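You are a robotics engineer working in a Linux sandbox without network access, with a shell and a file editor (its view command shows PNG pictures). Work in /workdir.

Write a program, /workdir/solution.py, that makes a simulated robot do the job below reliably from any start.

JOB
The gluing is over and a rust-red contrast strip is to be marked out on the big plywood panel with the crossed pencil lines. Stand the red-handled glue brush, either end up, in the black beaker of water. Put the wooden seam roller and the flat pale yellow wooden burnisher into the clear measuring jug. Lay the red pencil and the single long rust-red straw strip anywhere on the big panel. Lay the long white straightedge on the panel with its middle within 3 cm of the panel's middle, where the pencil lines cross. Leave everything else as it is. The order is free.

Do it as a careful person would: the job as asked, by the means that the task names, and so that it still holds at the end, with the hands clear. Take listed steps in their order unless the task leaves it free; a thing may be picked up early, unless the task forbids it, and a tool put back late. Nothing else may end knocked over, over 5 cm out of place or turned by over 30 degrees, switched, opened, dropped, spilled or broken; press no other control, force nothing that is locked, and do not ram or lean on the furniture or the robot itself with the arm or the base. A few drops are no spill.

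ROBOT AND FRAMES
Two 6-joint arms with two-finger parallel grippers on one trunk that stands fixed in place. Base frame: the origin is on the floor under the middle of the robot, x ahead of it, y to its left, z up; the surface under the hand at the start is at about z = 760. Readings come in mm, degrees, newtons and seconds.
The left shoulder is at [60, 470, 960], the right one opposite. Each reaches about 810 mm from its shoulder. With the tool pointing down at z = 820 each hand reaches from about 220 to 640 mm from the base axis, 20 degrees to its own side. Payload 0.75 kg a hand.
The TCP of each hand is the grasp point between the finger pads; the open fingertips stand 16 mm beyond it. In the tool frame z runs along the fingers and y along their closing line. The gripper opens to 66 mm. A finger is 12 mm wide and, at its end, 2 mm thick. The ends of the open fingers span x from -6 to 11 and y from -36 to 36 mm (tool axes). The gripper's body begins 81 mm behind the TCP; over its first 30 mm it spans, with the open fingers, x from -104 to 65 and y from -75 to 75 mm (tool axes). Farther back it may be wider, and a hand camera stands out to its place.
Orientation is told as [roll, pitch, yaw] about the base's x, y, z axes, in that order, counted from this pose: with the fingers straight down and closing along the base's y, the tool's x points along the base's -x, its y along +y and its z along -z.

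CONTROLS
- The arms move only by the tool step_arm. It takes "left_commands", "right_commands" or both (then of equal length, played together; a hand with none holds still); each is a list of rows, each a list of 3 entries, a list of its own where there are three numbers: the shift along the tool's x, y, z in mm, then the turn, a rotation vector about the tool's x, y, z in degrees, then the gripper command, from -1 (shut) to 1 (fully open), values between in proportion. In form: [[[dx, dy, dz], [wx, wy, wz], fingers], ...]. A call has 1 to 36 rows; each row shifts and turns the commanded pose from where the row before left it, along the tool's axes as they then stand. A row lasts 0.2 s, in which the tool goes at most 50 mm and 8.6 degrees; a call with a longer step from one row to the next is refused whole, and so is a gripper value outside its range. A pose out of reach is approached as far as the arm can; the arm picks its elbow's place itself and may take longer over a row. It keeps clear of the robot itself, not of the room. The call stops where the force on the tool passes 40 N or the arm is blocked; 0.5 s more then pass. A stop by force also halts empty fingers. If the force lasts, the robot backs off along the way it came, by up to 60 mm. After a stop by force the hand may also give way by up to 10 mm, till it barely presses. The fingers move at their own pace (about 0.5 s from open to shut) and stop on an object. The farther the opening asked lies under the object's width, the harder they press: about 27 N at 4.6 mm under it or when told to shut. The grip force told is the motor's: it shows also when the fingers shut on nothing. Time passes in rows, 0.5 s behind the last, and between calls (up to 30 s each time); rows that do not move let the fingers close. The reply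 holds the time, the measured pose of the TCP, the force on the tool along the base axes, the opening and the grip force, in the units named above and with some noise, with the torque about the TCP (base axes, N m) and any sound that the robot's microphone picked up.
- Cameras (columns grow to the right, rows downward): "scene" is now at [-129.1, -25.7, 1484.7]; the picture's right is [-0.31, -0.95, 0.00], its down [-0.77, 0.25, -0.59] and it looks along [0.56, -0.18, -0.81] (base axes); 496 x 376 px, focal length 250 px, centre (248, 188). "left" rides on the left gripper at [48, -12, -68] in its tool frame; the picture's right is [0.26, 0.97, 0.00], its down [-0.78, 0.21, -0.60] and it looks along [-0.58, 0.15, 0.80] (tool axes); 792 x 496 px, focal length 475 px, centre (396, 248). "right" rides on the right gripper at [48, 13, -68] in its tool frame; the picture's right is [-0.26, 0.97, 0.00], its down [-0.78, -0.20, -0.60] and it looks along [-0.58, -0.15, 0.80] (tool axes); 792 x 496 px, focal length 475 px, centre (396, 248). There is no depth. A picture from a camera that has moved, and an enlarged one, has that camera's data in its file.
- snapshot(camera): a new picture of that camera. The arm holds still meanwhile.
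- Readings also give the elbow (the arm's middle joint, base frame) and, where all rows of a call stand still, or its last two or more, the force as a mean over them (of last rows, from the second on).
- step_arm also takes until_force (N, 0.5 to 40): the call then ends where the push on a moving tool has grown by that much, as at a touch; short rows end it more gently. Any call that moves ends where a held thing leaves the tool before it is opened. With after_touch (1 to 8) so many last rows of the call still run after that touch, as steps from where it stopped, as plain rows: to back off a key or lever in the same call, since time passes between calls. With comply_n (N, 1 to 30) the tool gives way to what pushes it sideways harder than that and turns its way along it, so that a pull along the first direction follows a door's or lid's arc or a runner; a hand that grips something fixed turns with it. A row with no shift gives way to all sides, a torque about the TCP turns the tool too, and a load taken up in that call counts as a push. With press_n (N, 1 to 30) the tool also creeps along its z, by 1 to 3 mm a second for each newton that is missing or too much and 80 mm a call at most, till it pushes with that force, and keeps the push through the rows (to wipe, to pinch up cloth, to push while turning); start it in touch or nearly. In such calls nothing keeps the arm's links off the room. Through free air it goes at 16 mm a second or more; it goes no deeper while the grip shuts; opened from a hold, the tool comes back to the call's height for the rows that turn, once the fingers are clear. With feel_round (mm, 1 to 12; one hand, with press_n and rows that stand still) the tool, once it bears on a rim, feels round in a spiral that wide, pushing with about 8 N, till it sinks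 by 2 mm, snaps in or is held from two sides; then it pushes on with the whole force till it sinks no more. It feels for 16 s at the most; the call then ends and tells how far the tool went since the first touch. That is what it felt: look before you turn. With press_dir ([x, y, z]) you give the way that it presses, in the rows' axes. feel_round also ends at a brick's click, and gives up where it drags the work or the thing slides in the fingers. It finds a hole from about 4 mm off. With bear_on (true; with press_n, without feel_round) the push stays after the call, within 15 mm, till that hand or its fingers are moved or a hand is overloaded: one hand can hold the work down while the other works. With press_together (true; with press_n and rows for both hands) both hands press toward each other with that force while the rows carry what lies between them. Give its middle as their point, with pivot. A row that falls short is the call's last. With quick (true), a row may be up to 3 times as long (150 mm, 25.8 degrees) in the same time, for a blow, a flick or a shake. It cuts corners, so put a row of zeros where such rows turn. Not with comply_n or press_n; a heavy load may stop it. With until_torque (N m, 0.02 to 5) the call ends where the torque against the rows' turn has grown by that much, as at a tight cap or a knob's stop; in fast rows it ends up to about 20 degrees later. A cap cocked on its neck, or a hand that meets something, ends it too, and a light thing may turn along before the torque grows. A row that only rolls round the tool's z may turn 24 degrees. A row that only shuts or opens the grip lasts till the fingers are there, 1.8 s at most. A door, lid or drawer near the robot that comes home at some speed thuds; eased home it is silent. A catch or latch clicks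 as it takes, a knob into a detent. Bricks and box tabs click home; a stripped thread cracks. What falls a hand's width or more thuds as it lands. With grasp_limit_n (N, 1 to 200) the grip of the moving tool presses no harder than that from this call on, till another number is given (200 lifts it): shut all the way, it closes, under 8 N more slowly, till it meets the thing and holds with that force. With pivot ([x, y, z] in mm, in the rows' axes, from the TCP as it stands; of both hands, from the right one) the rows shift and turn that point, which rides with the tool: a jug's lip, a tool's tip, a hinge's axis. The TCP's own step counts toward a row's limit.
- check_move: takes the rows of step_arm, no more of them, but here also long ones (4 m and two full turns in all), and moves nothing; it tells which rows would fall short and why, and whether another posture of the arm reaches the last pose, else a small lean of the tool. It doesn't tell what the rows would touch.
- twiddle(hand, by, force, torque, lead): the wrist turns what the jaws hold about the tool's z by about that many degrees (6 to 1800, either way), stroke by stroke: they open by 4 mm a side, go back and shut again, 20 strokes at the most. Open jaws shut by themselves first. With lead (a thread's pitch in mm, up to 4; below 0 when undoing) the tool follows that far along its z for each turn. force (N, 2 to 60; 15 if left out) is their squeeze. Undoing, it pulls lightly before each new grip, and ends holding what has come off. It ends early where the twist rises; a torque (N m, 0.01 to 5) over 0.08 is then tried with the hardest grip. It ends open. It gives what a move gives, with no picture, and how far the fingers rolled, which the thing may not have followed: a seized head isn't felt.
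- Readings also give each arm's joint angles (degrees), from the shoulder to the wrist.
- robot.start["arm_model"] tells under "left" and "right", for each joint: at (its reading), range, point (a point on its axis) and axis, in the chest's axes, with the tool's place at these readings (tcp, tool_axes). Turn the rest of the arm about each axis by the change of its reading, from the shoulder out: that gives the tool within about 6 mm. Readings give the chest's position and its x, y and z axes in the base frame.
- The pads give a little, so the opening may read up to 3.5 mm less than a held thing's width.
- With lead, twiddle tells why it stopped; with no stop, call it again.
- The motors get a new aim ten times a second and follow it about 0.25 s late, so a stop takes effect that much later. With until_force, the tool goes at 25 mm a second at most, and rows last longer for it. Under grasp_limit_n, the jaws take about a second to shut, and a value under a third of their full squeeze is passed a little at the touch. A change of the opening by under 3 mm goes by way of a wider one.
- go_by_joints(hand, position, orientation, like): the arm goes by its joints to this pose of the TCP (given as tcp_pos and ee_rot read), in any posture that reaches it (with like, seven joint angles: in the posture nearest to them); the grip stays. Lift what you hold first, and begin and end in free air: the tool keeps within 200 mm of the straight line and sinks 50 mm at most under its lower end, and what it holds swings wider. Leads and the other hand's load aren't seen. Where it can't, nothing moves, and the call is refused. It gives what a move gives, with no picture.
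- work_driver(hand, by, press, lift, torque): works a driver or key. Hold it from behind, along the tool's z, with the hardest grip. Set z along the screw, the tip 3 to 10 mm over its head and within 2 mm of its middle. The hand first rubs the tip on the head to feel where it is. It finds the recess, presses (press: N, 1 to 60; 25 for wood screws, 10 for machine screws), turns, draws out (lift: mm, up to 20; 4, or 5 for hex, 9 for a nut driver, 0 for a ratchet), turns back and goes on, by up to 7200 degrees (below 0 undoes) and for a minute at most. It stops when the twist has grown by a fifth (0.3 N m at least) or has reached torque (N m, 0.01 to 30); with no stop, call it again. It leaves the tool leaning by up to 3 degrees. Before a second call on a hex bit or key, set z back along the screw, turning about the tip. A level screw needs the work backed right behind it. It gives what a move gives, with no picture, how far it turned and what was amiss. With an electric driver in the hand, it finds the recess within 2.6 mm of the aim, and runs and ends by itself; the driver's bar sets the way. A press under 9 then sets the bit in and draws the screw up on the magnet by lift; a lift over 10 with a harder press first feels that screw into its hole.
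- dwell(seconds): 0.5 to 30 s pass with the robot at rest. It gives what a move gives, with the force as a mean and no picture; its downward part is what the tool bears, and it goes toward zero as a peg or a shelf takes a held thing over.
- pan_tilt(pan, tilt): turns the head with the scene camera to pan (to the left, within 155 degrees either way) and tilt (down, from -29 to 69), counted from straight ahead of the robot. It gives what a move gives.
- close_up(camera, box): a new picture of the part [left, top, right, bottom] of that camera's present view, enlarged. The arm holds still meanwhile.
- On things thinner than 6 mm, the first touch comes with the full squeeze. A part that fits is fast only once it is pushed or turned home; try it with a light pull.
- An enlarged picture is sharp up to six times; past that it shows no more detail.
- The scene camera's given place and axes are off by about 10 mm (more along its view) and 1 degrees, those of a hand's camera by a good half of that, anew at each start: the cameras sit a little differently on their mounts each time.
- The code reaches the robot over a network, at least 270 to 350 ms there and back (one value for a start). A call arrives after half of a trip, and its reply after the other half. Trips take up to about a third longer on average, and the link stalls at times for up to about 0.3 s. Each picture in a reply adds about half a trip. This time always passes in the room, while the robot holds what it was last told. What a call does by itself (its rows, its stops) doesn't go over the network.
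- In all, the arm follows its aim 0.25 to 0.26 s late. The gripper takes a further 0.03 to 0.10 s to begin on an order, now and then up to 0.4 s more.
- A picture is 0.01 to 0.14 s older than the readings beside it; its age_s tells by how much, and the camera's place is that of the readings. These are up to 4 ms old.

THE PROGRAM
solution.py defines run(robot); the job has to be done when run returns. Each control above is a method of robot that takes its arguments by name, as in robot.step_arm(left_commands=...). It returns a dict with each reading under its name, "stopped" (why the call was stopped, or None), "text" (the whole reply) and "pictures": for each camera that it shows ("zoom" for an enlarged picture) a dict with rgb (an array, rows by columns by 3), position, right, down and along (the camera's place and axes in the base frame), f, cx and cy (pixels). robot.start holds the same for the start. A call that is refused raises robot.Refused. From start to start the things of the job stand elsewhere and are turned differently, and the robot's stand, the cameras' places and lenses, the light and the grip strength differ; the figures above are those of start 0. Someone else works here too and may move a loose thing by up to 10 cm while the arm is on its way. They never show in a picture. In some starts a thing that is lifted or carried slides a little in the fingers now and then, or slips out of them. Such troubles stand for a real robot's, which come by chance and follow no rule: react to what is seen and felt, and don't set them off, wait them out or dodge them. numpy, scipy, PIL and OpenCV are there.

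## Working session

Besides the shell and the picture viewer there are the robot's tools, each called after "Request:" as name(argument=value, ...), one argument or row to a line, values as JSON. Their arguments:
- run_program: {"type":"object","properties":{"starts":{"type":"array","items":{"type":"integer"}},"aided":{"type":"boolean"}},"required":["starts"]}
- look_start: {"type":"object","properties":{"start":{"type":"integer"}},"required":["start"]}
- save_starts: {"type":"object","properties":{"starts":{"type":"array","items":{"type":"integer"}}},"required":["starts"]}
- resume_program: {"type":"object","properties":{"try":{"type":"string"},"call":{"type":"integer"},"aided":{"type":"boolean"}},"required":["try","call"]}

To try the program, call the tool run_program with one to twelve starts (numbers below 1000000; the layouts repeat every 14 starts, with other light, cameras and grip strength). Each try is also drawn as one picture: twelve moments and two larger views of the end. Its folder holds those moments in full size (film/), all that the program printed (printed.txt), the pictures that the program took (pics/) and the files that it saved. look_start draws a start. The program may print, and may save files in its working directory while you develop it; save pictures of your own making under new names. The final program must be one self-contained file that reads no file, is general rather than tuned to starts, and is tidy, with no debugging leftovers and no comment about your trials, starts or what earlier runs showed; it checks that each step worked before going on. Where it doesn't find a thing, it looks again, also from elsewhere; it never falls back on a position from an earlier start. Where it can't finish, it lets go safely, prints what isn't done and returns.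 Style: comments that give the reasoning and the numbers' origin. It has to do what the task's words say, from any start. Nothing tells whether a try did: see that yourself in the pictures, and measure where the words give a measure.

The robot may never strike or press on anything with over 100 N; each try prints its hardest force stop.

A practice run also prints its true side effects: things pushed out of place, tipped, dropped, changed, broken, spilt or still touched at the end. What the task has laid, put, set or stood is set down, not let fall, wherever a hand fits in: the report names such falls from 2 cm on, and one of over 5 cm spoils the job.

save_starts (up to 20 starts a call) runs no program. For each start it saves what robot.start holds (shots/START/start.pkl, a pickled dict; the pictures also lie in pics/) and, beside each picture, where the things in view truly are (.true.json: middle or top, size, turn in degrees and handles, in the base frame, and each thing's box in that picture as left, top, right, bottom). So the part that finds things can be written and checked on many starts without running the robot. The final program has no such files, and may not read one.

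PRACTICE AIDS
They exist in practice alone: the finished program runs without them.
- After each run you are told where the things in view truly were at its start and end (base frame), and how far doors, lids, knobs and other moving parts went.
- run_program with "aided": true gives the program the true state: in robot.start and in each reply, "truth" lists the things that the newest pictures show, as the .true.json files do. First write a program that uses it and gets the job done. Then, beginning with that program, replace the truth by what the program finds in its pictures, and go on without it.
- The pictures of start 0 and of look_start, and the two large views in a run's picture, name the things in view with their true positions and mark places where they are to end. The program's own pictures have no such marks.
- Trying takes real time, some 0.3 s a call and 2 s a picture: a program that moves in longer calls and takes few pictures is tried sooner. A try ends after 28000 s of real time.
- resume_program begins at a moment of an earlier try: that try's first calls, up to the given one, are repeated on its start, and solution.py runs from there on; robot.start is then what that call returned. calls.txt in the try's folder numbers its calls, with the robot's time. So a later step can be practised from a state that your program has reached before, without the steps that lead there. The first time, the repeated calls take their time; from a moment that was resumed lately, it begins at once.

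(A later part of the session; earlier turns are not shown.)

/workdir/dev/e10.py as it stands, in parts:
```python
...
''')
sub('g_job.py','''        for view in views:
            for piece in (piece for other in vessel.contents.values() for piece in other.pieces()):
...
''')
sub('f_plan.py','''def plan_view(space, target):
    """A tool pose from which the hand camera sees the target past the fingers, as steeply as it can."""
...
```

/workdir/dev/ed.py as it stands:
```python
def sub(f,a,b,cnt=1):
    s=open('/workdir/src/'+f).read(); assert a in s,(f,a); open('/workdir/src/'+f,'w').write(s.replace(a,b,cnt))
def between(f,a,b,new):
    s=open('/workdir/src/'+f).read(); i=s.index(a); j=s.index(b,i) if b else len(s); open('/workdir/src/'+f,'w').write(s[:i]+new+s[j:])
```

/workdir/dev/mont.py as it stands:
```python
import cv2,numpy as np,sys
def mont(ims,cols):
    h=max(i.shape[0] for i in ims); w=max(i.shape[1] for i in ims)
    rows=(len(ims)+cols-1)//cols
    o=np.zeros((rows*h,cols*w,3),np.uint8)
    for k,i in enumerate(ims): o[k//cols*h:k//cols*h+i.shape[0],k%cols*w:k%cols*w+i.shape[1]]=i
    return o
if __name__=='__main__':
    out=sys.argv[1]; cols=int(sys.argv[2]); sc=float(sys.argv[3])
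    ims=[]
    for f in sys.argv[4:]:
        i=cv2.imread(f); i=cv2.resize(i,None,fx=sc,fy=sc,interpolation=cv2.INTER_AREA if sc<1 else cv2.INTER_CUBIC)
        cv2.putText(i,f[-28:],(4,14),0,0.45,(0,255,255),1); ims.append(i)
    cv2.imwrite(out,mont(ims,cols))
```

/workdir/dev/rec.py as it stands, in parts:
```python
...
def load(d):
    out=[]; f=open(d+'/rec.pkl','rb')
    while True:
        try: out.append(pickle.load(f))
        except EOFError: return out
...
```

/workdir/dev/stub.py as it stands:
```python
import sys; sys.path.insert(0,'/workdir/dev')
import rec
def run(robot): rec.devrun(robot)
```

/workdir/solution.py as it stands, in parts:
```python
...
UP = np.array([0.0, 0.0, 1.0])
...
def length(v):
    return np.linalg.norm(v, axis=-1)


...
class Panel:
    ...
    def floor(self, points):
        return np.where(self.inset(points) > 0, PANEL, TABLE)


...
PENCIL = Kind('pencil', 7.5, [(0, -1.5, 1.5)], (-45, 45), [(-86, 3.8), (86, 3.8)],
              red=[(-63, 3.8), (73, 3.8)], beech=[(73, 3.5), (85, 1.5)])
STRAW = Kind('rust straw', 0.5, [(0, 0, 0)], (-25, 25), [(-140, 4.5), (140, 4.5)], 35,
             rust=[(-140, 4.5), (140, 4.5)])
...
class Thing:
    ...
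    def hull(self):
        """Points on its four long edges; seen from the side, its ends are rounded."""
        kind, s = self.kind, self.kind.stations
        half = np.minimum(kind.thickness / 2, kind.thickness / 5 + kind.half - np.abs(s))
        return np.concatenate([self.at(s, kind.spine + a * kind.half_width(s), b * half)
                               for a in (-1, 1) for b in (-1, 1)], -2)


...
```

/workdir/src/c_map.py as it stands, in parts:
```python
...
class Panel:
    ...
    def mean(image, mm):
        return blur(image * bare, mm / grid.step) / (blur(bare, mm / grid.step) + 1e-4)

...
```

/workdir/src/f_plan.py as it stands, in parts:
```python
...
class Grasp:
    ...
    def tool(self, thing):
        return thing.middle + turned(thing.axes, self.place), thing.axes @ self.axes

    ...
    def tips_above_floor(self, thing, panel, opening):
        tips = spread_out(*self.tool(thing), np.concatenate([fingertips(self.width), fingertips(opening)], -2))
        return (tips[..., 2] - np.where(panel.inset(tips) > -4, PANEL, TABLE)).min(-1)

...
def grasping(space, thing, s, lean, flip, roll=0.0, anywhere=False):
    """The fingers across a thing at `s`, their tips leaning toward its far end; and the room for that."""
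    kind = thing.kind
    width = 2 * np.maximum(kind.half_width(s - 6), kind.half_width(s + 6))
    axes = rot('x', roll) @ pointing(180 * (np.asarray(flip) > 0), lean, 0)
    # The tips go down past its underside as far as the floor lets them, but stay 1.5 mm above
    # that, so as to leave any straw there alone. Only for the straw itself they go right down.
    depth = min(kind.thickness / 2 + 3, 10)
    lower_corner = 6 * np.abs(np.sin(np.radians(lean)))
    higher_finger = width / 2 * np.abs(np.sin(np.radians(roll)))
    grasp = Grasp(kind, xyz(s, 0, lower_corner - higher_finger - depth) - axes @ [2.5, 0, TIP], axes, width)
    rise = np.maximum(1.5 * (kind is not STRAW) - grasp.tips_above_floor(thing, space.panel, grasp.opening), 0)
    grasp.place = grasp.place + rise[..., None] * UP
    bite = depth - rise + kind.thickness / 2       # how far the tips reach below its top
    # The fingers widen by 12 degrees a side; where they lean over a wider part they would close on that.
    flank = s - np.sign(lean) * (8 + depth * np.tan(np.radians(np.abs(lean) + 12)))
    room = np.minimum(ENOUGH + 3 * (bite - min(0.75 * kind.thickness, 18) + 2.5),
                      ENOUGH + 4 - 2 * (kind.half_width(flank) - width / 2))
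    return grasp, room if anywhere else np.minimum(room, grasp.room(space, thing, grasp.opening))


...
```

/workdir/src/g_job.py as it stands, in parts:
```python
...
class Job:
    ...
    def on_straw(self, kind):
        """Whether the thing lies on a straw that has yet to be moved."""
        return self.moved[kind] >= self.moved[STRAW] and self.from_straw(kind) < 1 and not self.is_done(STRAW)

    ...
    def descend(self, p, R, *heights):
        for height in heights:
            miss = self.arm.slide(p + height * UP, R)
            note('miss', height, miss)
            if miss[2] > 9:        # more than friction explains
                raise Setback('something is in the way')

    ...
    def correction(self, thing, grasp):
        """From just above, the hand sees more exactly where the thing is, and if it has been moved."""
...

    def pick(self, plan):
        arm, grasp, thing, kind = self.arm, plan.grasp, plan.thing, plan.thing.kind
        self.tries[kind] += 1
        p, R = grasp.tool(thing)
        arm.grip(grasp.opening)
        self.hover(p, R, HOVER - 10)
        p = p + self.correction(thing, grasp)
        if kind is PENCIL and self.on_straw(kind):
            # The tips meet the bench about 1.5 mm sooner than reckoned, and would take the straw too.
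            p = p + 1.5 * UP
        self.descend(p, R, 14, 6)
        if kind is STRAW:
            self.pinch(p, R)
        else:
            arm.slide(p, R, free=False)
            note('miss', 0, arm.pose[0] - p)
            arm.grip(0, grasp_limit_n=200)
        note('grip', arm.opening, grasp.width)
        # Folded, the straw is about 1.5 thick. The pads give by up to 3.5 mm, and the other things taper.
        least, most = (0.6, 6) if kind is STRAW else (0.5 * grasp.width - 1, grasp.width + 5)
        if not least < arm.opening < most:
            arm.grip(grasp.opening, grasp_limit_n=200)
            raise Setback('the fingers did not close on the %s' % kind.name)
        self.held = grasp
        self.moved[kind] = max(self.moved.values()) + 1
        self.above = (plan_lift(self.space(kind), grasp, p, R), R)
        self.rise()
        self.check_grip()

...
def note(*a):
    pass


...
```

View /workdir/view/a.png

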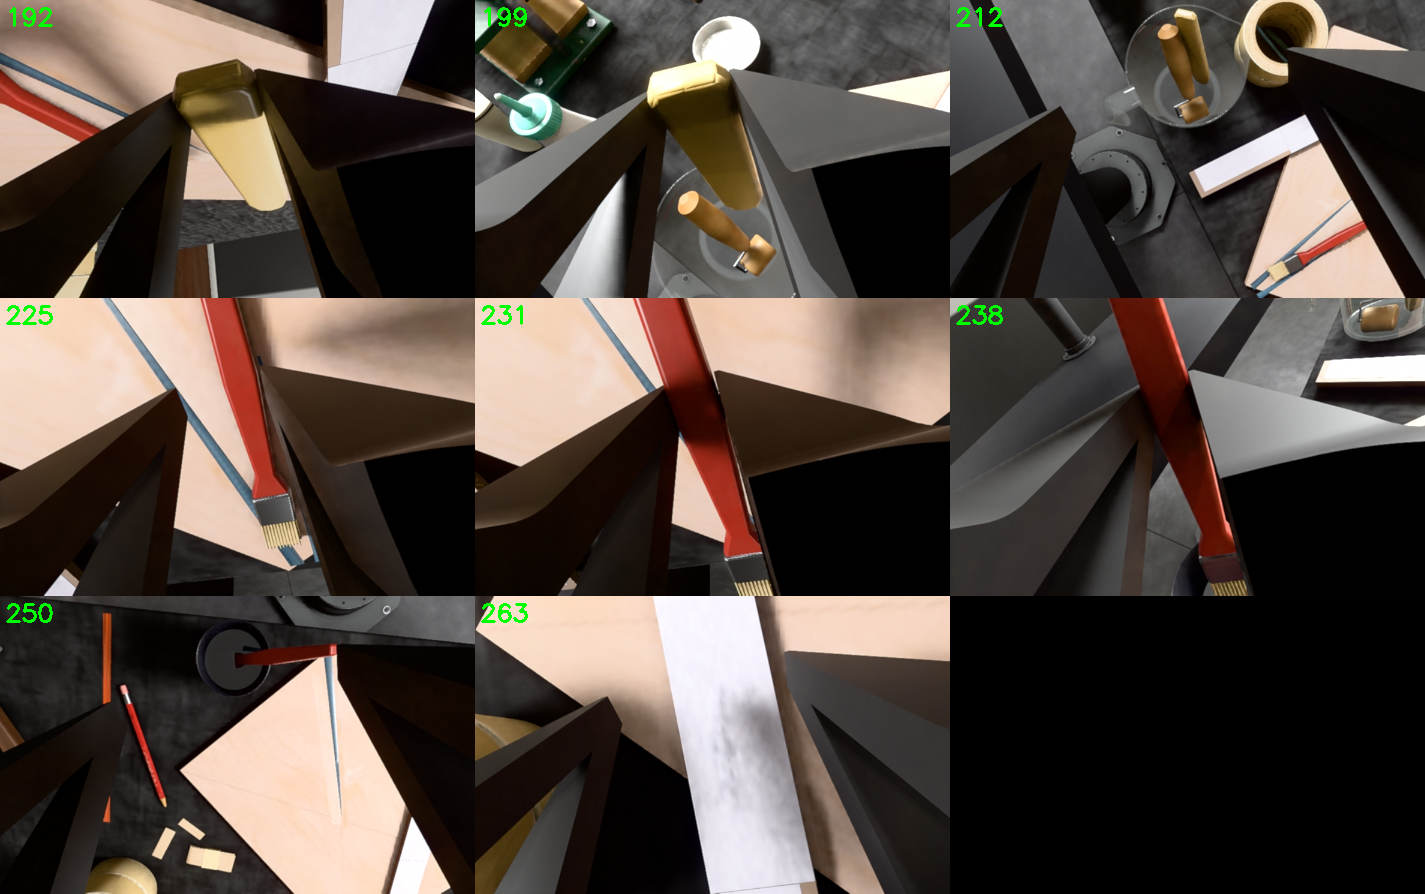

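View /workdir/view/b.png

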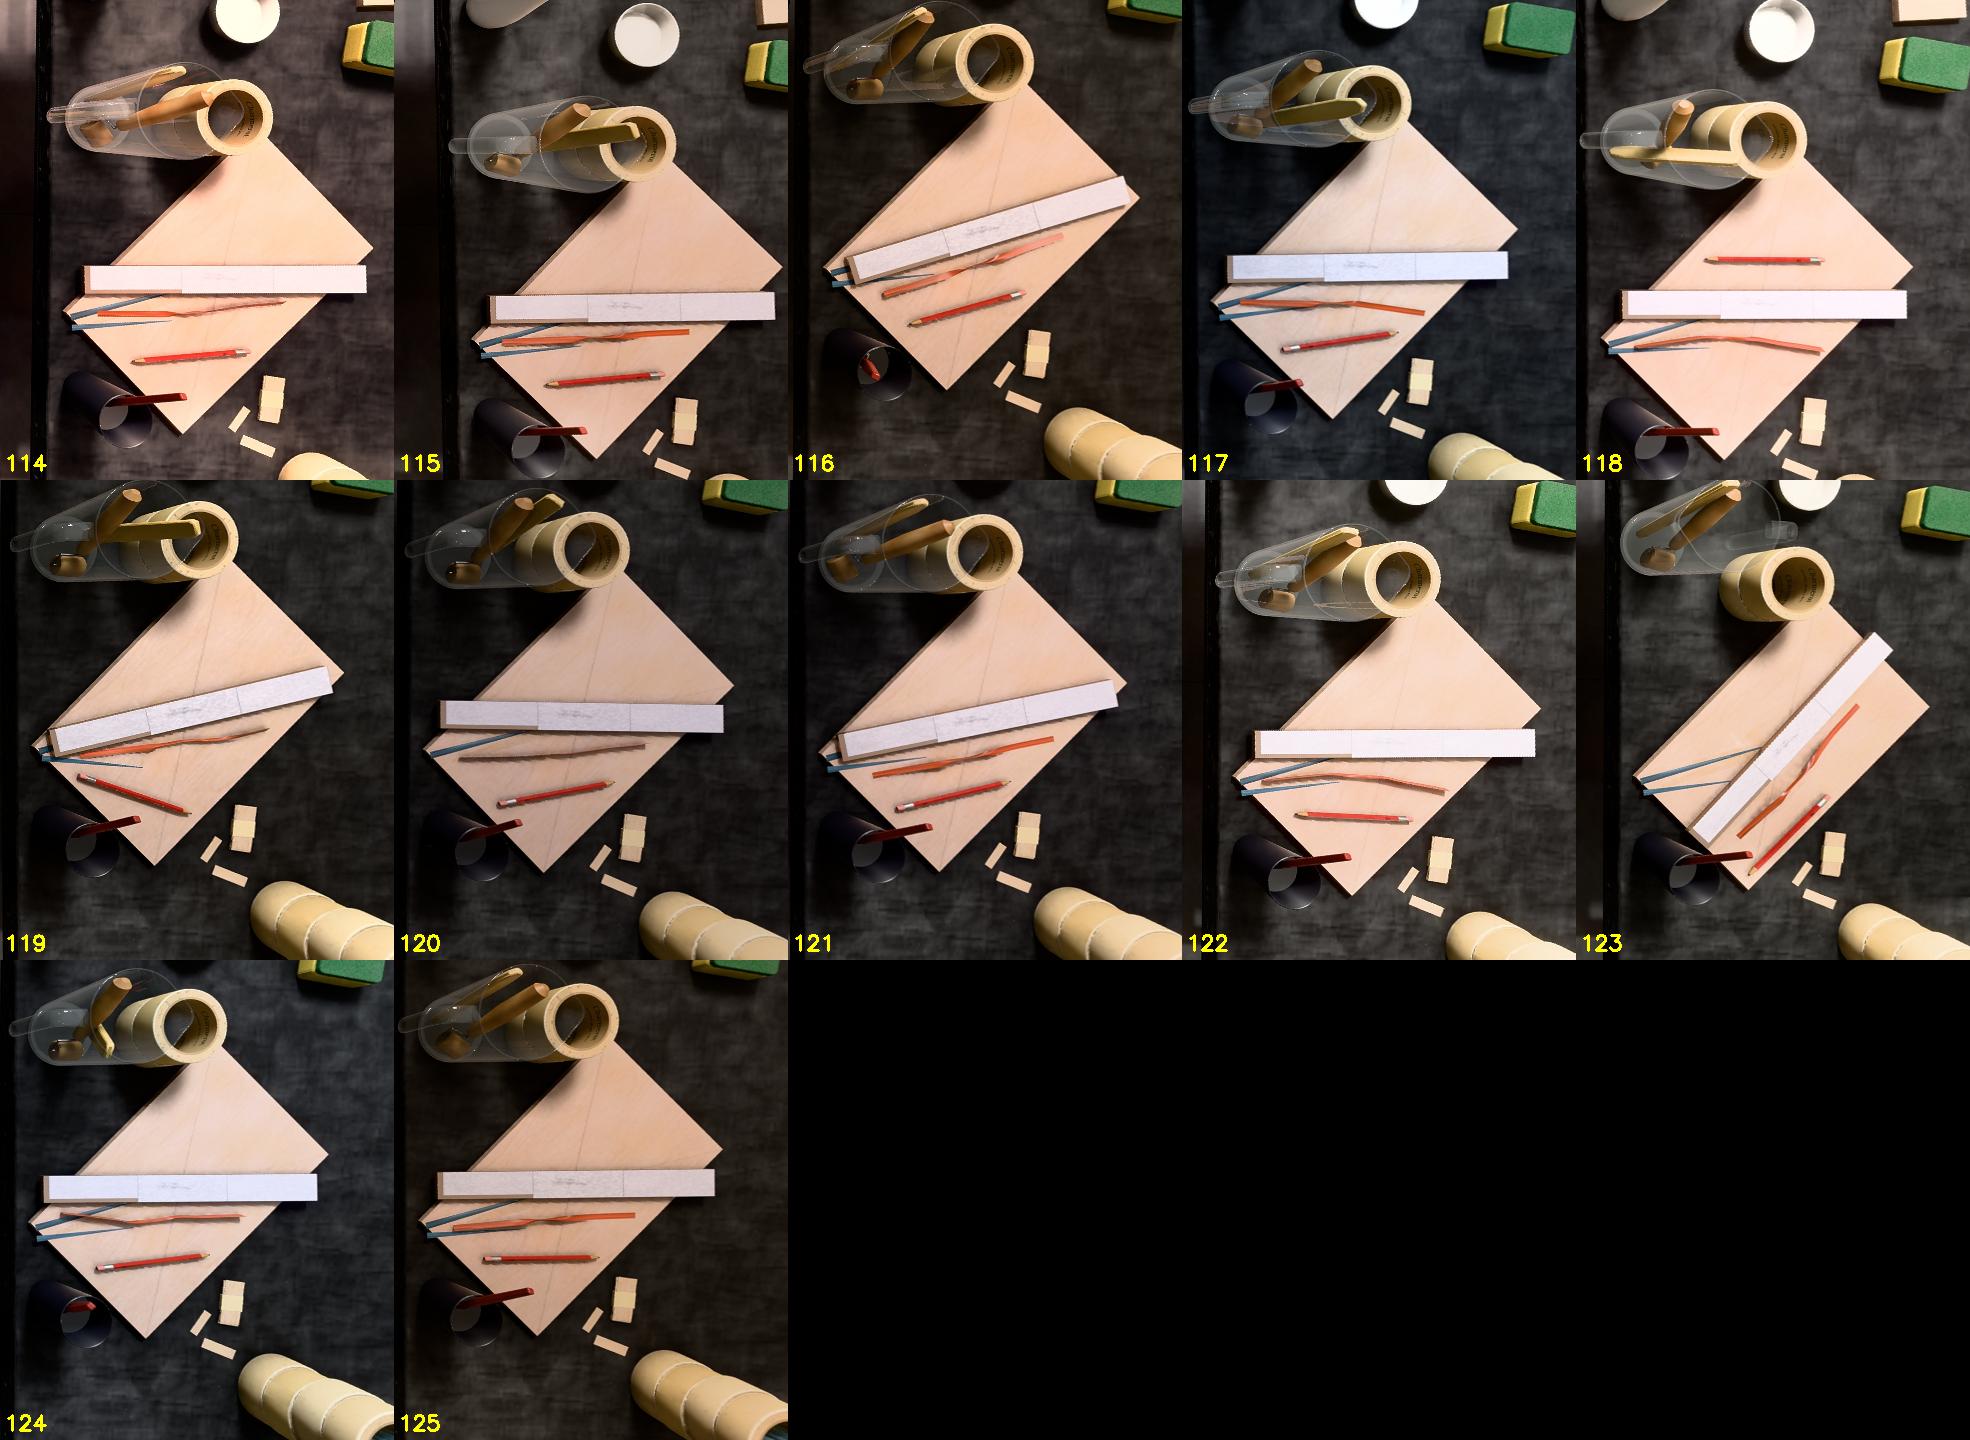

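```bash
cd /workdir/runs; python - <<'EOF'
import glob,numpy as np,re
H=[]
for f in sorted(glob.glob('0[23]*/notes.txt')):
    L=[l.split() for l in open(f)]
    for i,l in enumerate(L):
        if l[1]=='touch' and L[i+1][1]!='touch':
            j=i
            while L[j-1][1]=='touch': j-=1
            H.append((float(l[2]),float(l[3]),f[:12],[(a[2],a[3]) for a in L[max(j,i-2):i+1]]))
h=np.array([a[0] for a in H]); print(len(h),h.mean(),h.std(),np.percentile(h,[0,5,25,50,75,95,100]))
for a in sorted(H)[-6:]+sorted(H)[:3]: print(a)
M={}
for f in sorted(glob.glob('0[23]*/notes.txt')):
    L=[l for l in open(f)]; kind=None
    for i,l in enumerate(L):
        w=l.split()
        if w[1]=='seen': kind=w[2]
        if w[1]=='miss' and w[2]=='0' and L[i+1].split()[1]=='grip': M.setdefault(kind,[]).append((float(w[5].strip(']')),float(L[i+1].split()[2])))
for k,v in M.items():
    v=np.array(v); print(k,len(v),'miss z',np.percentile(v[:,0],[0,5,25,50,75,95,100]).round(1),'opening',np.percentile(v[:,1],[0,5,50,95,100]).round(1))
EOF
```

```text
36 1.144722222222222 0.613195120799929 [-0.41   -0.0175  0.8975  1.15    1.5     2.      2.1   ]
(1.9, 3.5, '020_start80/', [('3.8', '0.01'), ('2.1', '-0.25'), ('1.9', '3.5')])
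(1.9, 3.9, '027_start229', [('3.0', '-0.13'), ('2.0', '1.2'), ('1.9', '3.9')])
(2.0, 3.2, '022_start85/', [('2.2', '-0.03'), ('2.1', '1.8'), ('2.0', '3.2')])
(2.0, 4.7, '028_start234', [('3.8', '0.06'), ('2.1', '0.54'), ('2.0', '4.7')])
(2.0, 5.3, '027_start234', [('2.1', '2.0'), ('2.0', '5.3')])
(2.1, 4.4, '020_start83/', [('2.8', '-0.02'), ('2.2', '1.4'), ('2.1', '4.4')])
(-0.41, 3.6, '022_start96/', [('0.19', '-0.58'), ('-0.31', '2.0'), ('-0.41', '3.6')])
(-0.04, 3.5, '020_start82/', [('1.2', '-0.10'), ('0.06', '0.17'), ('-0.04', '3.5')])
(-0.01, 7.8, '021_start82/', [('0.30', '0.04'), ('0.21', '2.8'), ('-0.01', '7.8')])
roller 72 miss z [-2.3 -1.6 -0.8 -0.1  0.6  2.3  7.5] opening [16.9 20.  21.  23.  24. ]
burnishe 46 miss z [-0.5 -0.1  0.1  0.4  0.9  1.9  2.8] opening [21. 21. 22. 25. 25.]
brush 36 miss z [-1.3 -0.6 -0.2  0.3  0.8  2.2  2.3] opening [10.  10.5 13.6 14.  14.2]
straight 47 miss z [-1.3 -0.8  0.1  0.6  1.2  3.1  3.4] opening [39. 40. 40. 40. 40.]
pencil 38 miss z [-1.1 -0.6 -0.2  0.1  0.7  1.5  1.6] opening [0.  0.  6.  6.4 6.4]
```

```bash
cd /workdir/dev; cat > /tmp/e.py <<'EOF'
import sys; sys.path.insert(0,'/workdir/dev')
from ed import *
sub('g_job.py','''        p = p + self.correction(thing, grasp)
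        if kind is PENCIL and self.on_straw(kind):
            # The tips meet the bench about 1.5 mm sooner than reckoned, and would take the straw too.
            p = p + 1.5 * UP
''','''        p = p + self.correction(thing, grasp) + self.over_straws(thing, grasp) * UP
''')
sub('g_job.py','''    def pick(self, plan):
''','''    def over_straws(self, thing, grasp):
        """By how much to raise the grasp so that the tips do not sweep up a straw along with the thing.

        They meet the floor up to 2 mm sooner than reckoned, and a wedge's thin end runs on
        unseen for some 40 mm. The tips still have to get below the thing's middle.
        """
        flat = self.clutter[self.clutter[:, 2] < self.panel.floor(self.clutter) + 8]
        if STRAW in self.things:
            flat = np.r_[flat, self.things[STRAW].hull()]
        if thing.kind is STRAW or length(flat[:, :2] - grasp.tool(thing)[0][:2]).min(initial=np.inf) > 60:
            return 0.0
        return max(min(0.42 * thing.kind.thickness, 4) - grasp.tips_above_floor(thing, self.panel, grasp.opening), 0)

    def pick(self, plan):
''')
sub('f_plan.py','''    # The tips go down past its underside as far as the floor lets them, but stay 1.5 mm above
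    # that, so as to leave any straw there alone. Only for the straw itself they go right down.
''','''    # The tips go down past its underside as far as the floor lets them, but stay 1.5 mm above
    # that, so as not to drag on it. Only for the straw they go right down.
''')
sub('g_job.py','''        self.descend(p, R, 14, 6)
        if kind is STRAW:''','''        note('over', self.over_straws(thing, grasp))
        self.descend(p, R, 14, 6)
        if kind is STRAW:''')
EOF
python /tmp/e.py; cp stub.py ../solution.py
```

```text
(no output)
```

Request:
run_program(
  starts=[120,134,148,162,140,141],
)

```text
start 120: the program ran to its end; ended at 665 s after 283 calls; force stops 0; side effects: none; picture: runs/034_start120/film.png
truly, at the start (base frame, mm): red glue brush middle [452.0, -200.0, 773.0], turned -178.0 degrees; black mixing beaker middle [350.0, -320.0, 803.0], turned 90.0 degrees; wooden seam roller middle [541.0, -144.0, 782.0], turned 90.0 degrees; measuring jug middle [355.0, 90.0, 832.0], turned 180.0 degrees; boxwood burnisher middle [469.0, -103.0, 773.0], turned -3.0 degrees; pencil middle [474.0, -428.0, 764.0], turned 20.0 degrees; pencilled plywood panel middle [549.0, -151.0, 765.0], turned 135.0 degrees; rust stock straw middle [450.0, -480.0, 760.0], its own corners [[590.0, -479.0, 760.0], [310.0, -472.0, 760.0], [310.0, -481.0, 760.0], [590.0, -488.0, 760.0]], 100% lying open; white straightedge middle [529.0, -37.0, 773.0], turned 90.0 degrees; mint nozzle cap middle [350.0, 300.0, 919.0], turned 90.0 degrees; masking tape roll middle [506.0, 90.0, 814.0], turned -70.0 degrees; straw sliver middle [504.0, 89.0, 787.0], its own corners [[524.0, 56.0, 760.0], [482.0, 118.0, 817.0], [485.0, 120.0, 817.0],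 [527.0, 58.0, 760.0]], 100% lying open; masking tape roll middle [506.0, 89.0, 778.0], turned 160.0 degrees; seam roller wheel middle [475.0, -150.0, 784.0], turned to -2.9 degrees (shut 0.0, open 360.0); white glue bottle middle [350.0, 300.0, 833.0], turned 90.0 degrees; trimmed straw wedge middle [404.0, -217.0, 769.0], its own corners [[478.0, -207.0, 769.0], [329.0, -222.0, 769.0], [330.0, -231.0, 769.0], [478.0, -208.0, 769.0]], 100% lying open
truly, at the end (base frame, mm): red glue brush middle [345.0, -295.0, 843.0], turned -80.0 degrees; black mixing beaker middle [350.0, -320.0, 803.0], turned 90.0 degrees; wooden seam roller middle [372.0, 101.0, 833.0], turned 129.0 degrees; measuring jug middle [355.0, 90.0, 832.0], turned 180.0 degrees; boxwood burnisher middle [373.0, 126.0, 836.0], turned -158.0 degrees; pencil middle [501.0, -252.0, 773.0], turned 6.0 degrees; pencilled plywood panel middle [549.0, -151.0, 765.0], turned 135.0 degrees; rust stock straw middle [505.0, -191.0, 773.0], its own corners [[644.0, -187.0, 770.0], [366.0, -185.0, 769.0], [366.0, -194.0, 769.0], [644.0, -196.0, 769.0]], 100% lying open; white straightedge middle [549.0, -149.0, 773.0], turned 90.0 degrees; mint nozzle cap middle [350.0, 300.0, 919.0], turned 90.0 degrees; small hammer middle [454.0, -605.0, 771.0], turned 28.0 degrees; white glue bottle middle [350.0, 300.0, 833.0], turned 90.0 degrees; press hand wheel middle [441.0, 585.0, 1016.0], turned to 0.0 degrees (shut 0.0, open 2088.0); masking tape roll middle [700.0, -460.0, 886.0], turned 70.0 degrees; seam roller wheel middle [346.0, 71.0, 779.0], turned to -188.2 degrees (shut 0.0, open 360.0); trimmed straw wedge middle [403.0, -217.0, 769.0], its own corners [[478.0, -207.0, 769.0], [329.0, -222.0, 769.0],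 [330.0, -231.0, 769.0], [478.0, -208.0, 769.0]], 100% lying open
truly, parts that move: seam roller wheel turns from 0 (shut) to 360 (open) degrees: -2.9 at the start, -188.2 to 1.8 on the way, -188.2 at the end; press hand wheel turns from 0 (shut) to 2088 (open) degrees: 0 at the start, 0 to 0 on the way, 0 at the end
Looking again: the rust straw is not where it was seen
All six things are in their places.

start 134: the program ran to its end; ended at 668 s after 265 calls; force stops 0; side effects: none; picture: runs/034_start134/film.png
truly, at the start (base frame, mm): red glue brush middle [452.0, -200.0, 773.0], turned -178.0 degrees; black mixing beaker middle [350.0, -320.0, 803.0], turned 90.0 degrees; wooden seam roller middle [541.0, -144.0, 782.0], turned 90.0 degrees; measuring jug middle [355.0, 90.0, 832.0], turned 180.0 degrees; boxwood burnisher middle [469.0, -103.0, 773.0], turned -3.0 degrees; pencil middle [474.0, -428.0, 764.0], turned 20.0 degrees; pencilled plywood panel middle [549.0, -151.0, 765.0], turned 135.0 degrees; rust stock straw middle [450.0, -480.0, 760.0], its own corners [[590.0, -479.0, 760.0], [310.0, -472.0, 760.0], [310.0, -481.0, 760.0], [590.0, -488.0, 760.0]], 100% lying open; white straightedge middle [529.0, -37.0, 773.0], turned 90.0 degrees; mint nozzle cap middle [350.0, 300.0, 919.0], turned 90.0 degrees; trimmed straw wedge middle [404.0, -217.0, 769.0], its own corners [[478.0, -207.0, 769.0], [329.0, -222.0, 769.0], [330.0, -231.0, 769.0], [478.0, -208.0, 769.0]], 100% lying open; masking tape roll middle [506.0, 90.0, 814.0], turned -70.0 degrees; seam roller wheel middle [475.0, -150.0, 784.0], turned to -2.9 degrees (shut 0.0, open 360.0); straw sliver middle [504.0, 89.0, 787.0], its own corners [[524.0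, 56.0, 760.0], [482.0, 118.0, 817.0], [485.0, 120.0, 817.0], [527.0, 58.0, 760.0]], 100% lying open; white glue bottle middle [350.0, 300.0, 833.0], turned 90.0 degrees; masking tape roll middle [506.0, 89.0, 778.0], turned 160.0 degrees
truly, at the end (base frame, mm): red glue brush middle [358.0, -296.0, 843.0], turned -109.0 degrees; black mixing beaker middle [350.0, -320.0, 803.0], turned 90.0 degrees; wooden seam roller middle [372.0, 99.0, 833.0], turned 145.0 degrees; measuring jug middle [355.0, 90.0, 832.0], turned 180.0 degrees; boxwood burnisher middle [367.0, 124.0, 836.0], turned -140.0 degrees; pencil middle [506.0, -261.0, 773.0], turned 6.0 degrees; pencilled plywood panel middle [549.0, -151.0, 765.0], turned 135.0 degrees; rust stock straw middle [509.0, -202.0, 772.0], its own corners [[649.0, -192.0, 769.0], [370.0, -206.0, 769.0], [371.0, -215.0, 772.0], [649.0, -201.0, 769.0]], 100% lying open; white straightedge middle [551.0, -149.0, 773.0], turned 90.0 degrees; mint nozzle cap middle [350.0, 300.0, 919.0], turned 90.0 degrees; small hammer middle [454.0, -605.0, 771.0], turned 28.0 degrees; white glue bottle middle [350.0, 300.0, 833.0], turned 90.0 degrees; press hand wheel middle [441.0, 585.0, 1016.0], turned to 0.0 degrees (shut 0.0, open 2088.0); trimmed straw wedge middle [404.0, -221.0, 769.0], its own corners [[479.0, -219.0, 769.0], [329.0, -218.0, 769.0], [329.0, -226.0, 769.0], [479.0, -220.0, 769.0]], 100% lying open; masking tape roll middle [700.0, -460.0, 886.0], turned 70.0 degrees
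truly, parts that move: seam roller wheel turns from 0 (shut) to 360 (open) degrees: -2.9 at the start, -2.9 to 370.6 on the way, 286.5 at the end; press hand wheel turns from 0 (shut) to 2088 (open) degrees: 0 at the start, 0 to 0 on the way, 0 at the end
Looking again: the seam roller is not where it was seen
All six things are in their places.

start 148: the program ran to its end; ended at 671 s after 274 calls; force stops 0; side effects: wedge on the floor; wedge was pushed out of place; picture: runs/034_start148/film.png
truly, at the start (base frame, mm): red glue brush middle [452.0, -200.0, 773.0], turned -178.0 degrees; black mixing beaker middle [350.0, -320.0, 803.0], turned 90.0 degrees; wooden seam roller middle [541.0, -144.0, 782.0], turned 90.0 degrees; measuring jug middle [355.0, 90.0, 832.0], turned 180.0 degrees; boxwood burnisher middle [469.0, -103.0, 773.0], turned -3.0 degrees; pencil middle [474.0, -428.0, 764.0], turned 20.0 degrees; pencilled plywood panel middle [549.0, -151.0, 765.0], turned 135.0 degrees; rust stock straw middle [450.0, -480.0, 760.0], its own corners [[590.0, -479.0, 760.0], [310.0, -472.0, 760.0], [310.0, -481.0, 760.0], [590.0, -488.0, 760.0]], 100% lying open; white straightedge middle [529.0, -37.0, 773.0], turned 90.0 degrees; mint nozzle cap middle [350.0, 300.0, 919.0], turned 90.0 degrees; masking tape roll middle [506.0, 90.0, 814.0], turned -70.0 degrees; straw sliver middle [504.0, 89.0, 787.0], its own corners [[524.0, 56.0, 760.0], [482.0, 118.0, 817.0], [485.0, 120.0, 817.0], [527.0, 58.0, 760.0]], 100% lying open; white glue bottle middle [350.0, 300.0, 833.0], turned 90.0 degrees; masking tape roll middle [506.0, 89.0, 778.0], turned 160.0 degrees; trimmed straw wedge middle [404.0, -217.0, 769.0], its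 own corners [[478.0, -207.0, 769.0], [329.0, -222.0, 769.0], [330.0, -231.0, 769.0], [478.0, -208.0, 769.0]], 100% lying open; seam roller wheel middle [475.0, -150.0, 784.0], turned to -2.9 degrees (shut 0.0, open 360.0)
truly, at the end (base frame, mm): red glue brush middle [342.0, -296.0, 843.0], turned -69.0 degrees; black mixing beaker middle [350.0, -320.0, 803.0], turned 90.0 degrees; wooden seam roller middle [358.0, 87.0, 833.0], turned 142.0 degrees; measuring jug middle [356.0, 90.0, 832.0], turned 180.0 degrees; boxwood burnisher middle [394.0, 97.0, 831.0], turned -99.0 degrees; pencil middle [505.0, -262.0, 773.0], turned 5.0 degrees; pencilled plywood panel middle [549.0, -150.0, 765.0], turned 135.0 degrees; rust stock straw middle [514.0, -205.0, 774.0], its own corners [[651.0, -182.0, 778.0], [375.0, -211.0, 778.0], [375.0, -214.0, 769.0], [651.0, -181.0, 769.0]], 100% lying open; white straightedge middle [548.0, -147.0, 773.0], turned 90.0 degrees; mint nozzle cap middle [350.0, 300.0, 919.0], turned 90.0 degrees; small hammer middle [454.0, -605.0, 771.0], turned 28.0 degrees; white glue bottle middle [350.0, 300.0, 833.0], turned 90.0 degrees; seam roller wheel middle [387.0, 114.0, 779.0], turned to 64.1 degrees (shut 0.0, open 360.0); masking tape roll middle [700.0, -460.0, 886.0], turned 70.0 degrees
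truly, parts that move: seam roller wheel turns from 0 (shut) to 360 (open) degrees: -2.9 at the start, -10.4 to 64.3 on the way, 64.1 at the end; press hand wheel turns from 0 (shut) to 2088 (open) degrees: 0 at the start, 0 to 0 on the way, 0 at the end
All six things are in their places.

start 162: the program ran to its end; ended at 654 s after 277 calls; force stops 0; side effects: none; picture: runs/034_start162/film.png
truly, at the start (base frame, mm): red glue brush middle [452.0, -200.0, 773.0], turned -178.0 degrees; black mixing beaker middle [350.0, -320.0, 803.0], turned 90.0 degrees; wooden seam roller middle [541.0, -144.0, 782.0], turned 90.0 degrees; measuring jug middle [355.0, 90.0, 832.0], turned -180.0 degrees; boxwood burnisher middle [470.0, -103.0, 773.0], turned -3.0 degrees; pencil middle [474.0, -428.0, 764.0], turned 20.0 degrees; pencilled plywood panel middle [549.0, -151.0, 765.0], turned 135.0 degrees; rust stock straw middle [450.0, -480.0, 760.0], its own corners [[590.0, -478.0, 760.0], [310.0, -472.0, 760.0], [310.0, -481.0, 760.0], [590.0, -487.0, 760.0]], 100% lying open; white straightedge middle [529.0, -37.0, 773.0], turned 90.0 degrees; mint nozzle cap middle [350.0, 300.0, 919.0], turned 90.0 degrees; masking tape roll middle [506.0, 90.0, 814.0], turned -70.0 degrees; straw sliver middle [504.0, 89.0, 787.0], its own corners [[523.0, 56.0, 760.0], [482.0, 118.0, 817.0], [485.0, 121.0, 817.0], [527.0, 58.0, 760.0]], 100% lying open; white glue bottle middle [350.0, 300.0, 833.0], turned 90.0 degrees; masking tape roll middle [506.0, 89.0, 778.0], turned 160.0 degrees; trimmed straw wedge middle [404.0, -217.0, 769.0], its own corners [[478.0, -207.0, 769.0], [329.0, -222.0, 769.0], [330.0, -230.0, 769.0], [478.0, -208.0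, 769.0]], 100% lying open; seam roller wheel middle [475.0, -150.0, 784.0], turned to -2.9 degrees (shut 0.0, open 360.0)
truly, at the end (base frame, mm): red glue brush middle [344.0, -295.0, 842.0], turned -76.0 degrees; black mixing beaker middle [350.0, -320.0, 803.0], turned 90.0 degrees; wooden seam roller middle [375.0, 103.0, 836.0], turned 135.0 degrees; measuring jug middle [355.0, 90.0, 832.0], turned 180.0 degrees; boxwood burnisher middle [345.0, 76.0, 838.0], turned -113.0 degrees; pencil middle [502.0, -260.0, 773.0], turned 2.0 degrees; pencilled plywood panel middle [549.0, -151.0, 765.0], turned 135.0 degrees; rust stock straw middle [499.0, -208.0, 772.0], its own corners [[638.0, -206.0, 770.0], [361.0, -198.0, 769.0], [360.0, -207.0, 770.0], [638.0, -215.0, 769.0]], 100% lying open; white straightedge middle [547.0, -149.0, 773.0], turned 90.0 degrees; mint nozzle cap middle [350.0, 300.0, 919.0], turned 90.0 degrees; small hammer middle [454.0, -605.0, 771.0], turned 28.0 degrees; white glue bottle middle [350.0, 300.0, 833.0], turned 90.0 degrees; press hand wheel middle [441.0, 585.0, 1016.0], turned to 0.0 degrees (shut 0.0, open 2088.0); masking tape roll middle [700.0, -460.0, 886.0], turned 70.0 degrees; seam roller wheel middle [356.0, 75.0, 779.0], turned to -105.8 degrees (shut 0.0, open 360.0); trimmed straw wedge middle [403.0, -217.0, 769.0], its own corners [[478.0, -207.0, 769.0], [328.0, -223.0, 769.0], [329.0, -231.0, 769.0], [478.0, -208.0, 769.0]], 100% lying open
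truly, parts that move: seam roller wheel turns from 0 (shut) to 360 (open) degrees: -2.9 at the start, -118 to -0.7 on the way, -105.8 at the end; press hand wheel turns from 0 (shut) to 2088 (open) degrees: 0 at the start, 0 to 0 on the way, 0 at the end
All six things are in their places.

start 140: the program ran to its end; ended at 627 s after 265 calls; force stops 0; side effects: none; picture: runs/034_start140/film.png
truly, at the start (base frame, mm): red glue brush middle [512.0, -262.0, 773.0], turned 168.0 degrees; black mixing beaker middle [350.0, -320.0, 803.0], turned 90.0 degrees; wooden seam roller middle [541.0, -144.0, 782.0], turned 90.0 degrees; measuring jug middle [355.0, 90.0, 832.0], turned -180.0 degrees; boxwood burnisher middle [367.0, -131.0, 772.0], turned 160.0 degrees; pencil middle [464.0, -478.0, 764.0], turned 168.0 degrees; pencilled plywood panel middle [549.0, -151.0, 765.0], turned 135.0 degrees; rust stock straw middle [450.0, -480.0, 760.0], its own corners [[590.0, -478.0, 762.0], [310.0, -472.0, 760.0], [310.0, -481.0, 760.0], [590.0, -487.0, 761.0]], 100% lying open; white straightedge middle [601.0, -50.0, 773.0], turned 90.0 degrees; press hand wheel middle [441.0, 585.0, 1016.0], turned to 0.0 degrees (shut 0.0, open 2088.0); mint nozzle cap middle [350.0, 300.0, 919.0], turned 90.0 degrees; press platen middle [435.0, 585.0, 858.0], slid to 0.0 (shut 0.0, open 58.0); white glue bottle middle [350.0, 300.0, 833.0], turned 90.0 degrees; trimmed straw wedge middle [404.0, -217.0, 769.0], its own corners [[478.0, -207.0, 769.0], [329.0, -222.0, 769.0], [330.0, -230.0, 769.0], [478.0, -208.0, 769.0]], 100% lying open; seam roller wheel middle [475.0, -150.0, 784.0], turned to -2.9 degrees (shut 0.0, open 360.0); veneer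 slip middle [590.0, -360.0, 760.0], turned 145.0 degrees
truly, at the end (base frame, mm): red glue brush middle [345.0, -295.0, 842.0], turned -78.0 degrees; black mixing beaker middle [350.0, -320.0, 803.0], turned 90.0 degrees; wooden seam roller middle [373.0, 99.0, 833.0], turned 135.0 degrees; measuring jug middle [356.0, 90.0, 832.0], turned 179.0 degrees; boxwood burnisher middle [376.0, 129.0, 838.0], turned -136.0 degrees; pencil middle [515.0, -261.0, 773.0], turned -167.0 degrees; pencilled plywood panel middle [549.0, -151.0, 765.0], turned 135.0 degrees; rust stock straw middle [527.0, -210.0, 772.0], its own corners [[663.0, -178.0, 769.0], [391.0, -237.0, 769.0], [392.0, -244.0, 774.0], [665.0, -187.0, 769.0]], 100% lying open; white straightedge middle [547.0, -148.0, 773.0], turned 97.0 degrees; press hand wheel middle [441.0, 585.0, 1016.0], turned to 0.0 degrees (shut 0.0, open 2088.0); mint nozzle cap middle [350.0, 300.0, 919.0], turned 90.0 degrees; press platen middle [435.0, 585.0, 858.0], slid to 0.0 (shut 0.0, open 58.0); white glue bottle middle [350.0, 300.0, 833.0], turned 90.0 degrees; small hammer middle [454.0, -605.0, 771.0], turned 28.0 degrees; white glue dish middle [570.0, 250.0, 774.0], turned 90.0 degrees; golden straw coaster middle [675.0, 530.0, 765.0], turned 92.0 degrees
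truly, parts that move: press hand wheel turns from 0 (shut) to 2088 (open) degrees: 0 at the start, 0 to 0 on the way, 0 at the end; press platen slides from 0 (shut) to 58 (open) mm: 0 at the start, 0 to 0 on the way, 0 at the end; seam roller wheel turns from 0 (shut) to 360 (open) degrees: -2.9 at the start, -74.8 to -2.9 on the way, -74.8 at the end
All six things are in their places.

start 141: the program ran to its end; ended at 683 s after 288 calls; force stops 0; side effects: none; picture: runs/034_start141/film.png
truly, at the start (base frame, mm): red glue brush middle [563.0, -331.0, 773.0], turned 96.0 degrees; black mixing beaker middle [400.0, -370.0, 803.0], turned 90.0 degrees; wooden seam roller middle [591.0, -194.0, 782.0], turned 90.0 degrees; measuring jug middle [405.0, 40.0, 832.0], turned 180.0 degrees; boxwood burnisher middle [610.0, -133.0, 773.0], turned 167.0 degrees; pencil middle [497.0, -516.0, 764.0], turned -17.0 degrees; pencilled plywood panel middle [599.0, -201.0, 765.0], turned 135.0 degrees; rust stock straw middle [500.0, -530.0, 761.0], its own corners [[640.0, -529.0, 762.0], [360.0, -521.0, 760.0], [360.0, -530.0, 760.0], [640.0, -538.0, 762.0]], 100% lying open; white straightedge middle [572.0, -70.0, 773.0], turned 90.0 degrees; press hand wheel middle [491.0, 535.0, 1016.0], turned to 0.0 degrees (shut 0.0, open 2088.0); press platen middle [485.0, 535.0, 858.0], slid to 0.0 (shut 0.0, open 58.0); mint nozzle cap middle [400.0, 250.0, 919.0], turned 90.0 degrees; white glue bottle middle [400.0, 250.0, 833.0], turned 90.0 degrees; trimmed straw wedge middle [454.0, -267.0, 769.0], its own corners [[528.0, -257.0, 769.0], [379.0, -272.0, 769.0], [380.0, -281.0, 769.0], [528.0, -258.0, 769.0]], 100% lying open; seam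 roller wheel middle [525.0, -200.0, 784.0], turned to -2.9 degrees (shut 0.0, open 360.0); veneer slip middle [640.0, -410.0, 760.0], turned 145.0 degrees
truly, at the end (base frame, mm): red glue brush middle [401.0, -345.0, 843.0], turned -90.0 degrees; black mixing beaker middle [400.0, -370.0, 803.0], turned 90.0 degrees; wooden seam roller middle [423.0, 50.0, 833.0], turned 128.0 degrees; measuring jug middle [405.0, 40.0, 832.0], turned 180.0 degrees; boxwood burnisher middle [400.0, 74.0, 839.0], turned 85.0 degrees; pencil middle [549.0, -307.0, 773.0], turned 0.0 degrees; pencilled plywood panel middle [599.0, -201.0, 765.0], turned 135.0 degrees; rust stock straw middle [554.0, -249.0, 773.0], its own corners [[693.0, -237.0, 769.0], [415.0, -252.0, 769.0], [415.0, -254.0, 778.0], [693.0, -243.0, 775.0]], 100% lying open; white straightedge middle [600.0, -195.0, 773.0], turned 90.0 degrees; press hand wheel middle [491.0, 535.0, 1016.0], turned to 0.0 degrees (shut 0.0, open 2088.0); press platen middle [485.0, 535.0, 858.0], slid to 0.0 (shut 0.0, open 58.0); mint nozzle cap middle [400.0, 250.0, 919.0], turned 90.0 degrees; white glue bottle middle [400.0, 250.0, 833.0], turned 90.0 degrees; small hammer middle [504.0, -655.0, 771.0], turned 28.0 degrees; trimmed straw wedge middle [454.0, -267.0, 769.0], its own corners [[528.0, -257.0, 769.0], [379.0, -272.0, 769.0], [380.0, -280.0, 769.0], [528.0, -258.0, 769.0]], 100% lying open
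truly, parts that move: press hand wheel turns from 0 (shut) to 2088 (open) degrees: 0 at the start, 0 to 0 on the way, 0 at the end; press platen slides from 0 (shut) to 58 (open) mm: 0 at the start, 0 to 0 on the way, 0 at the end; seam roller wheel turns from 0 (shut) to 360 (open) degrees: -2.9 at the start, -120.4 to 1.7 on the way, -120.4 at the end
All six things are in their places.
```

```bash
cd /workdir; for s in 120 134 148 162; do echo == $s; grep -A9 "plan brush" runs/034_start$s/notes.txt | cut -c1-120; done; cd dev; cat pics.py | head -20; python - <<'EOF'
import rec
log=rec.load('/workdir/runs/034_start148'); print([i for i,(n,k,r) in enumerate(log) if n=='snapshot'])
EOF
```

```text
== 120
152 plan brush 10.1 [-19.8 0.01 -0.73 0.49 10.6 65 28 3.8 -7.3 0.00]
155 hover [4.4 1.2 2.0]
156 seen brush 0.84 -0.03 -0.02 -0.68
156 over 1.9
157 miss 14 [-0.38 -0.08 -1.1]
158 miss 6 [-1.9 -1.1 -2.3]
159 miss 0 [1.1 1.2 1.4]
160 grip 13.8 12.1
160 lift 23 28
163 held [0.98 0.04 -0.63 0.22] [0.36 0.33]
== 134
156 plan brush 10.0 [-37 0.00 -0.86 0.40 17.2 73 25 -6.1 -9.2 0.00]
159 hover [2.3 1.7 -0.24]
160 seen brush 0.90 1.1 -0.42 0.12
160 over 1.9
161 miss 14 [-0.18 -0.48 -0.06]
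162 miss 6 [-1.1 -1.1 -0.69]
163 miss 0 [-0.48 0.78 -0.38]
164 grip 11.8 11.6
164 lift 20 28
167 held [1.2 -0.08 -0.56 -0.99] [0.44 0.41]
== 148
158 plan brush 10.0 [-21 -0.22 -0.97 0.30 8.1 86 41 5.2 -8.2 0.00]
161 hover [1.1 1.3 -0.22]
162 seen brush 0.98 -0.10 -0.16 -0.02
162 over 1.9
163 miss 14 [0.23 -0.25 0.66]
164 miss 6 [-0.88 0.40 -0.85]
165 miss 0 [-2.0 -0.54 -2.0]
166 grip 13.3 12.0
166 lift 21 28
169 held [-2.3 1.1 -0.95 0.09] [0.37 0.29]
== 162
167 plan brush 10.0 [-24 -0.01 -0.84 0.47 17.6 102 18.3 -6.2 -8.4 0.00]
170 hover [0.98 2.8 1.4]
171 seen brush 0.85 0.20 0.47 -0.10
171 over 1.9
172 miss 14 [-2.1 -1.2 -1.5]
173 miss 6 [-1.2 -1.5 -1.0]
174 miss 0 [2.3 0.55 0.47]
175 grip 12.8 12.1
175 lift 28 28
178 held [1.6 -0.27 0.21 0.22] [0.38 0.34]
"""python pics.py run cols scale call..."""
import sys; sys.path.insert(0,'/workdir/dev')
import rec,cv2,numpy as np
from mont import mont
L=rec.load(sys.argv[1]); sc=float(sys.argv[3]); ims=[]
for i in map(int,sys.argv[4:]):
    p=list(rec.unpack(L[i][2])['pictures'].values())[0]; im=np.ascontiguousarray(p['rgb'][...,::-1]); k=sc*496/im.shape[0]
    im=cv2.resize(im,None,fx=k,fy=k,interpolation=cv2.INTER_AREA if k<1 else cv2.INTER_CUBIC); cv2.putText(im,str(i),(4,16),0,.6,(0,255,255),1); ims.append(im)
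cv2.imwrite('/workdir/view/a.png',mont(ims,int(sys.argv[2])))
[5, 19, 21, 23, 25, 27, 29, 31, 33, 35, 37, 39, 50, 56, 60, 77, 83, 88, 91, 98, 110, 115, 126, 132, 138, 150, 162, 168, 174, 185, 197, 220, 247, 251, 273]
```

```bash
cd /workdir/dev; python pics.py /workdir/runs/034_start148 3 0.9 150 162 168 174 185 197; sed -n '/^158 plan/,$p' ../runs/034_start148/notes.txt | cut -c1-130 | head -90
```

```text
158 plan brush 10.0 [-21 -0.22 -0.97 0.30 8.1 86 41 5.2 -8.2 0.00]
161 hover [1.1 1.3 -0.22]
162 seen brush 0.98 -0.10 -0.16 -0.02
162 over 1.9
163 miss 14 [0.23 -0.25 0.66]
164 miss 6 [-0.88 0.40 -0.85]
165 miss 0 [-2.0 -0.54 -2.0]
166 grip 13.3 12.0
166 lift 21 28
169 held [-2.3 1.1 -0.95 0.09] [0.37 0.29]
169 slid 2.8 13.3
172 hover [-0.28 1.4 -1.2]
173 vessel beaker [-0.39 -0.28] 0.38
175 held [0.02 -0.05 -0.06 0.05] [0.30 0.30]
175 slid 0.16 13.2
176 miss 56 [-0.71 -1.3 -1.0]
177 miss 38 [-0.07 -0.98 0.04]
178 miss 12 [1.4 1.2 0.72]
179 miss 0 [0.12 0.87 -1.1]
187 standing brush 0.60 [-8.7 25 845]
193 vessel jug [363 96] 0.39
193 vessel beaker [344 -314] 0.32
193 things [[straw 0.91] [straight 0.86] [pencil 0.84]]
193 straw 1 [[443 -473 760] 178 -205]
193 plan straight 11.2 [0.23 -36 0.94 -0.03 -0.03 0.09 -0.00]
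196 hover [-1.4 2.5 0.22]
197 seen straight 0.82 4.5 -0.13 -0.04
197 over 0.00
198 miss 14 [-0.17 0.46 0.12]
199 miss 6 [-1.1 -2.0 -1.8]
200 miss 0 [2.9 0.86 1.5]
201 grip 40 40
201 lift 14.0 22
204 hover [-0.59 0.34 -1.4]
205 miss 20 [-0.21 -0.33 -1.2]
206 miss 8 [-0.60 -2.5 -2.4]
207 miss 0 [1.5 1.5 2.3]
216 vessel jug [363 96] 0.39
216 vessel beaker [344 -313] 0.32
216 things [[straw 0.91] [straight 0.87] [pencil 0.84]]
216 straw 1 [[443 -473 760] 178 -205]
216 plan straw 14.0 [-0.38 -0.10 0.28 0.00 -41 -56 6.4]
219 hover [2.1 1.7 1.8]
220 seen straw 0.97 2.3 0.26 0.08
220 over 0.00
221 miss 14 [-0.08 -0.07 -0.70]
222 miss 6 [-0.06 -1.8 0.24]
223 touch 3.5 -1.2
224 touch 3.1 -0.68
225 touch 1.6 -1.0
226 touch 1.0 2.0
227 touch 1.0 5.4
228 pinch 5 9.7
229 pinch 9 1.2
229 grip 1.2 9.0
229 lift 40 40
232 hover [0.09 2.3 1.2]
233 miss 20 [-0.53 0.98 -0.97]
234 miss 8 [1.1 -1.1 0.79]
235 miss 0 [1.2 -1.6 0.90]
244 vessel jug [363 96] 0.39
244 vessel beaker [344 -314] 0.33
244 things [[straight 0.87] [pencil 0.84]]
247 straw 2 [[512 -205 769] 6.5 23]
247 plan pencil 12.8 [-0.08 0.10 -0.43 0.00 -46 -114 -15.4]
250 hover [0.66 0.08 2.0]
251 seen pencil 0.94 -2.0 0.63 0.34
251 over 0.00
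252 miss 14 [-0.08 1.6 -0.40]
253 miss 6 [-0.28 1.1 -0.08]
254 miss 0 [-0.08 -0.49 0.54]
255 grip 5.4 7.6
255 lift 30 40
258 hover [0.42 4.6 2.1]
259 miss 20 [-0.67 -2.4 -0.29]
260 miss 8 [-2.5 -2.3 -3.5]
261 miss 0 [1.00 0.92 -0.14]
270 vessel jug [363 96] 0.39
270 vessel beaker [344 -314] 0.33
270 things [[straight 0.87] [pencil 0.70] [straw 0.61]]
273 straw 2 [[512 -205 769] 7.4 23]
```

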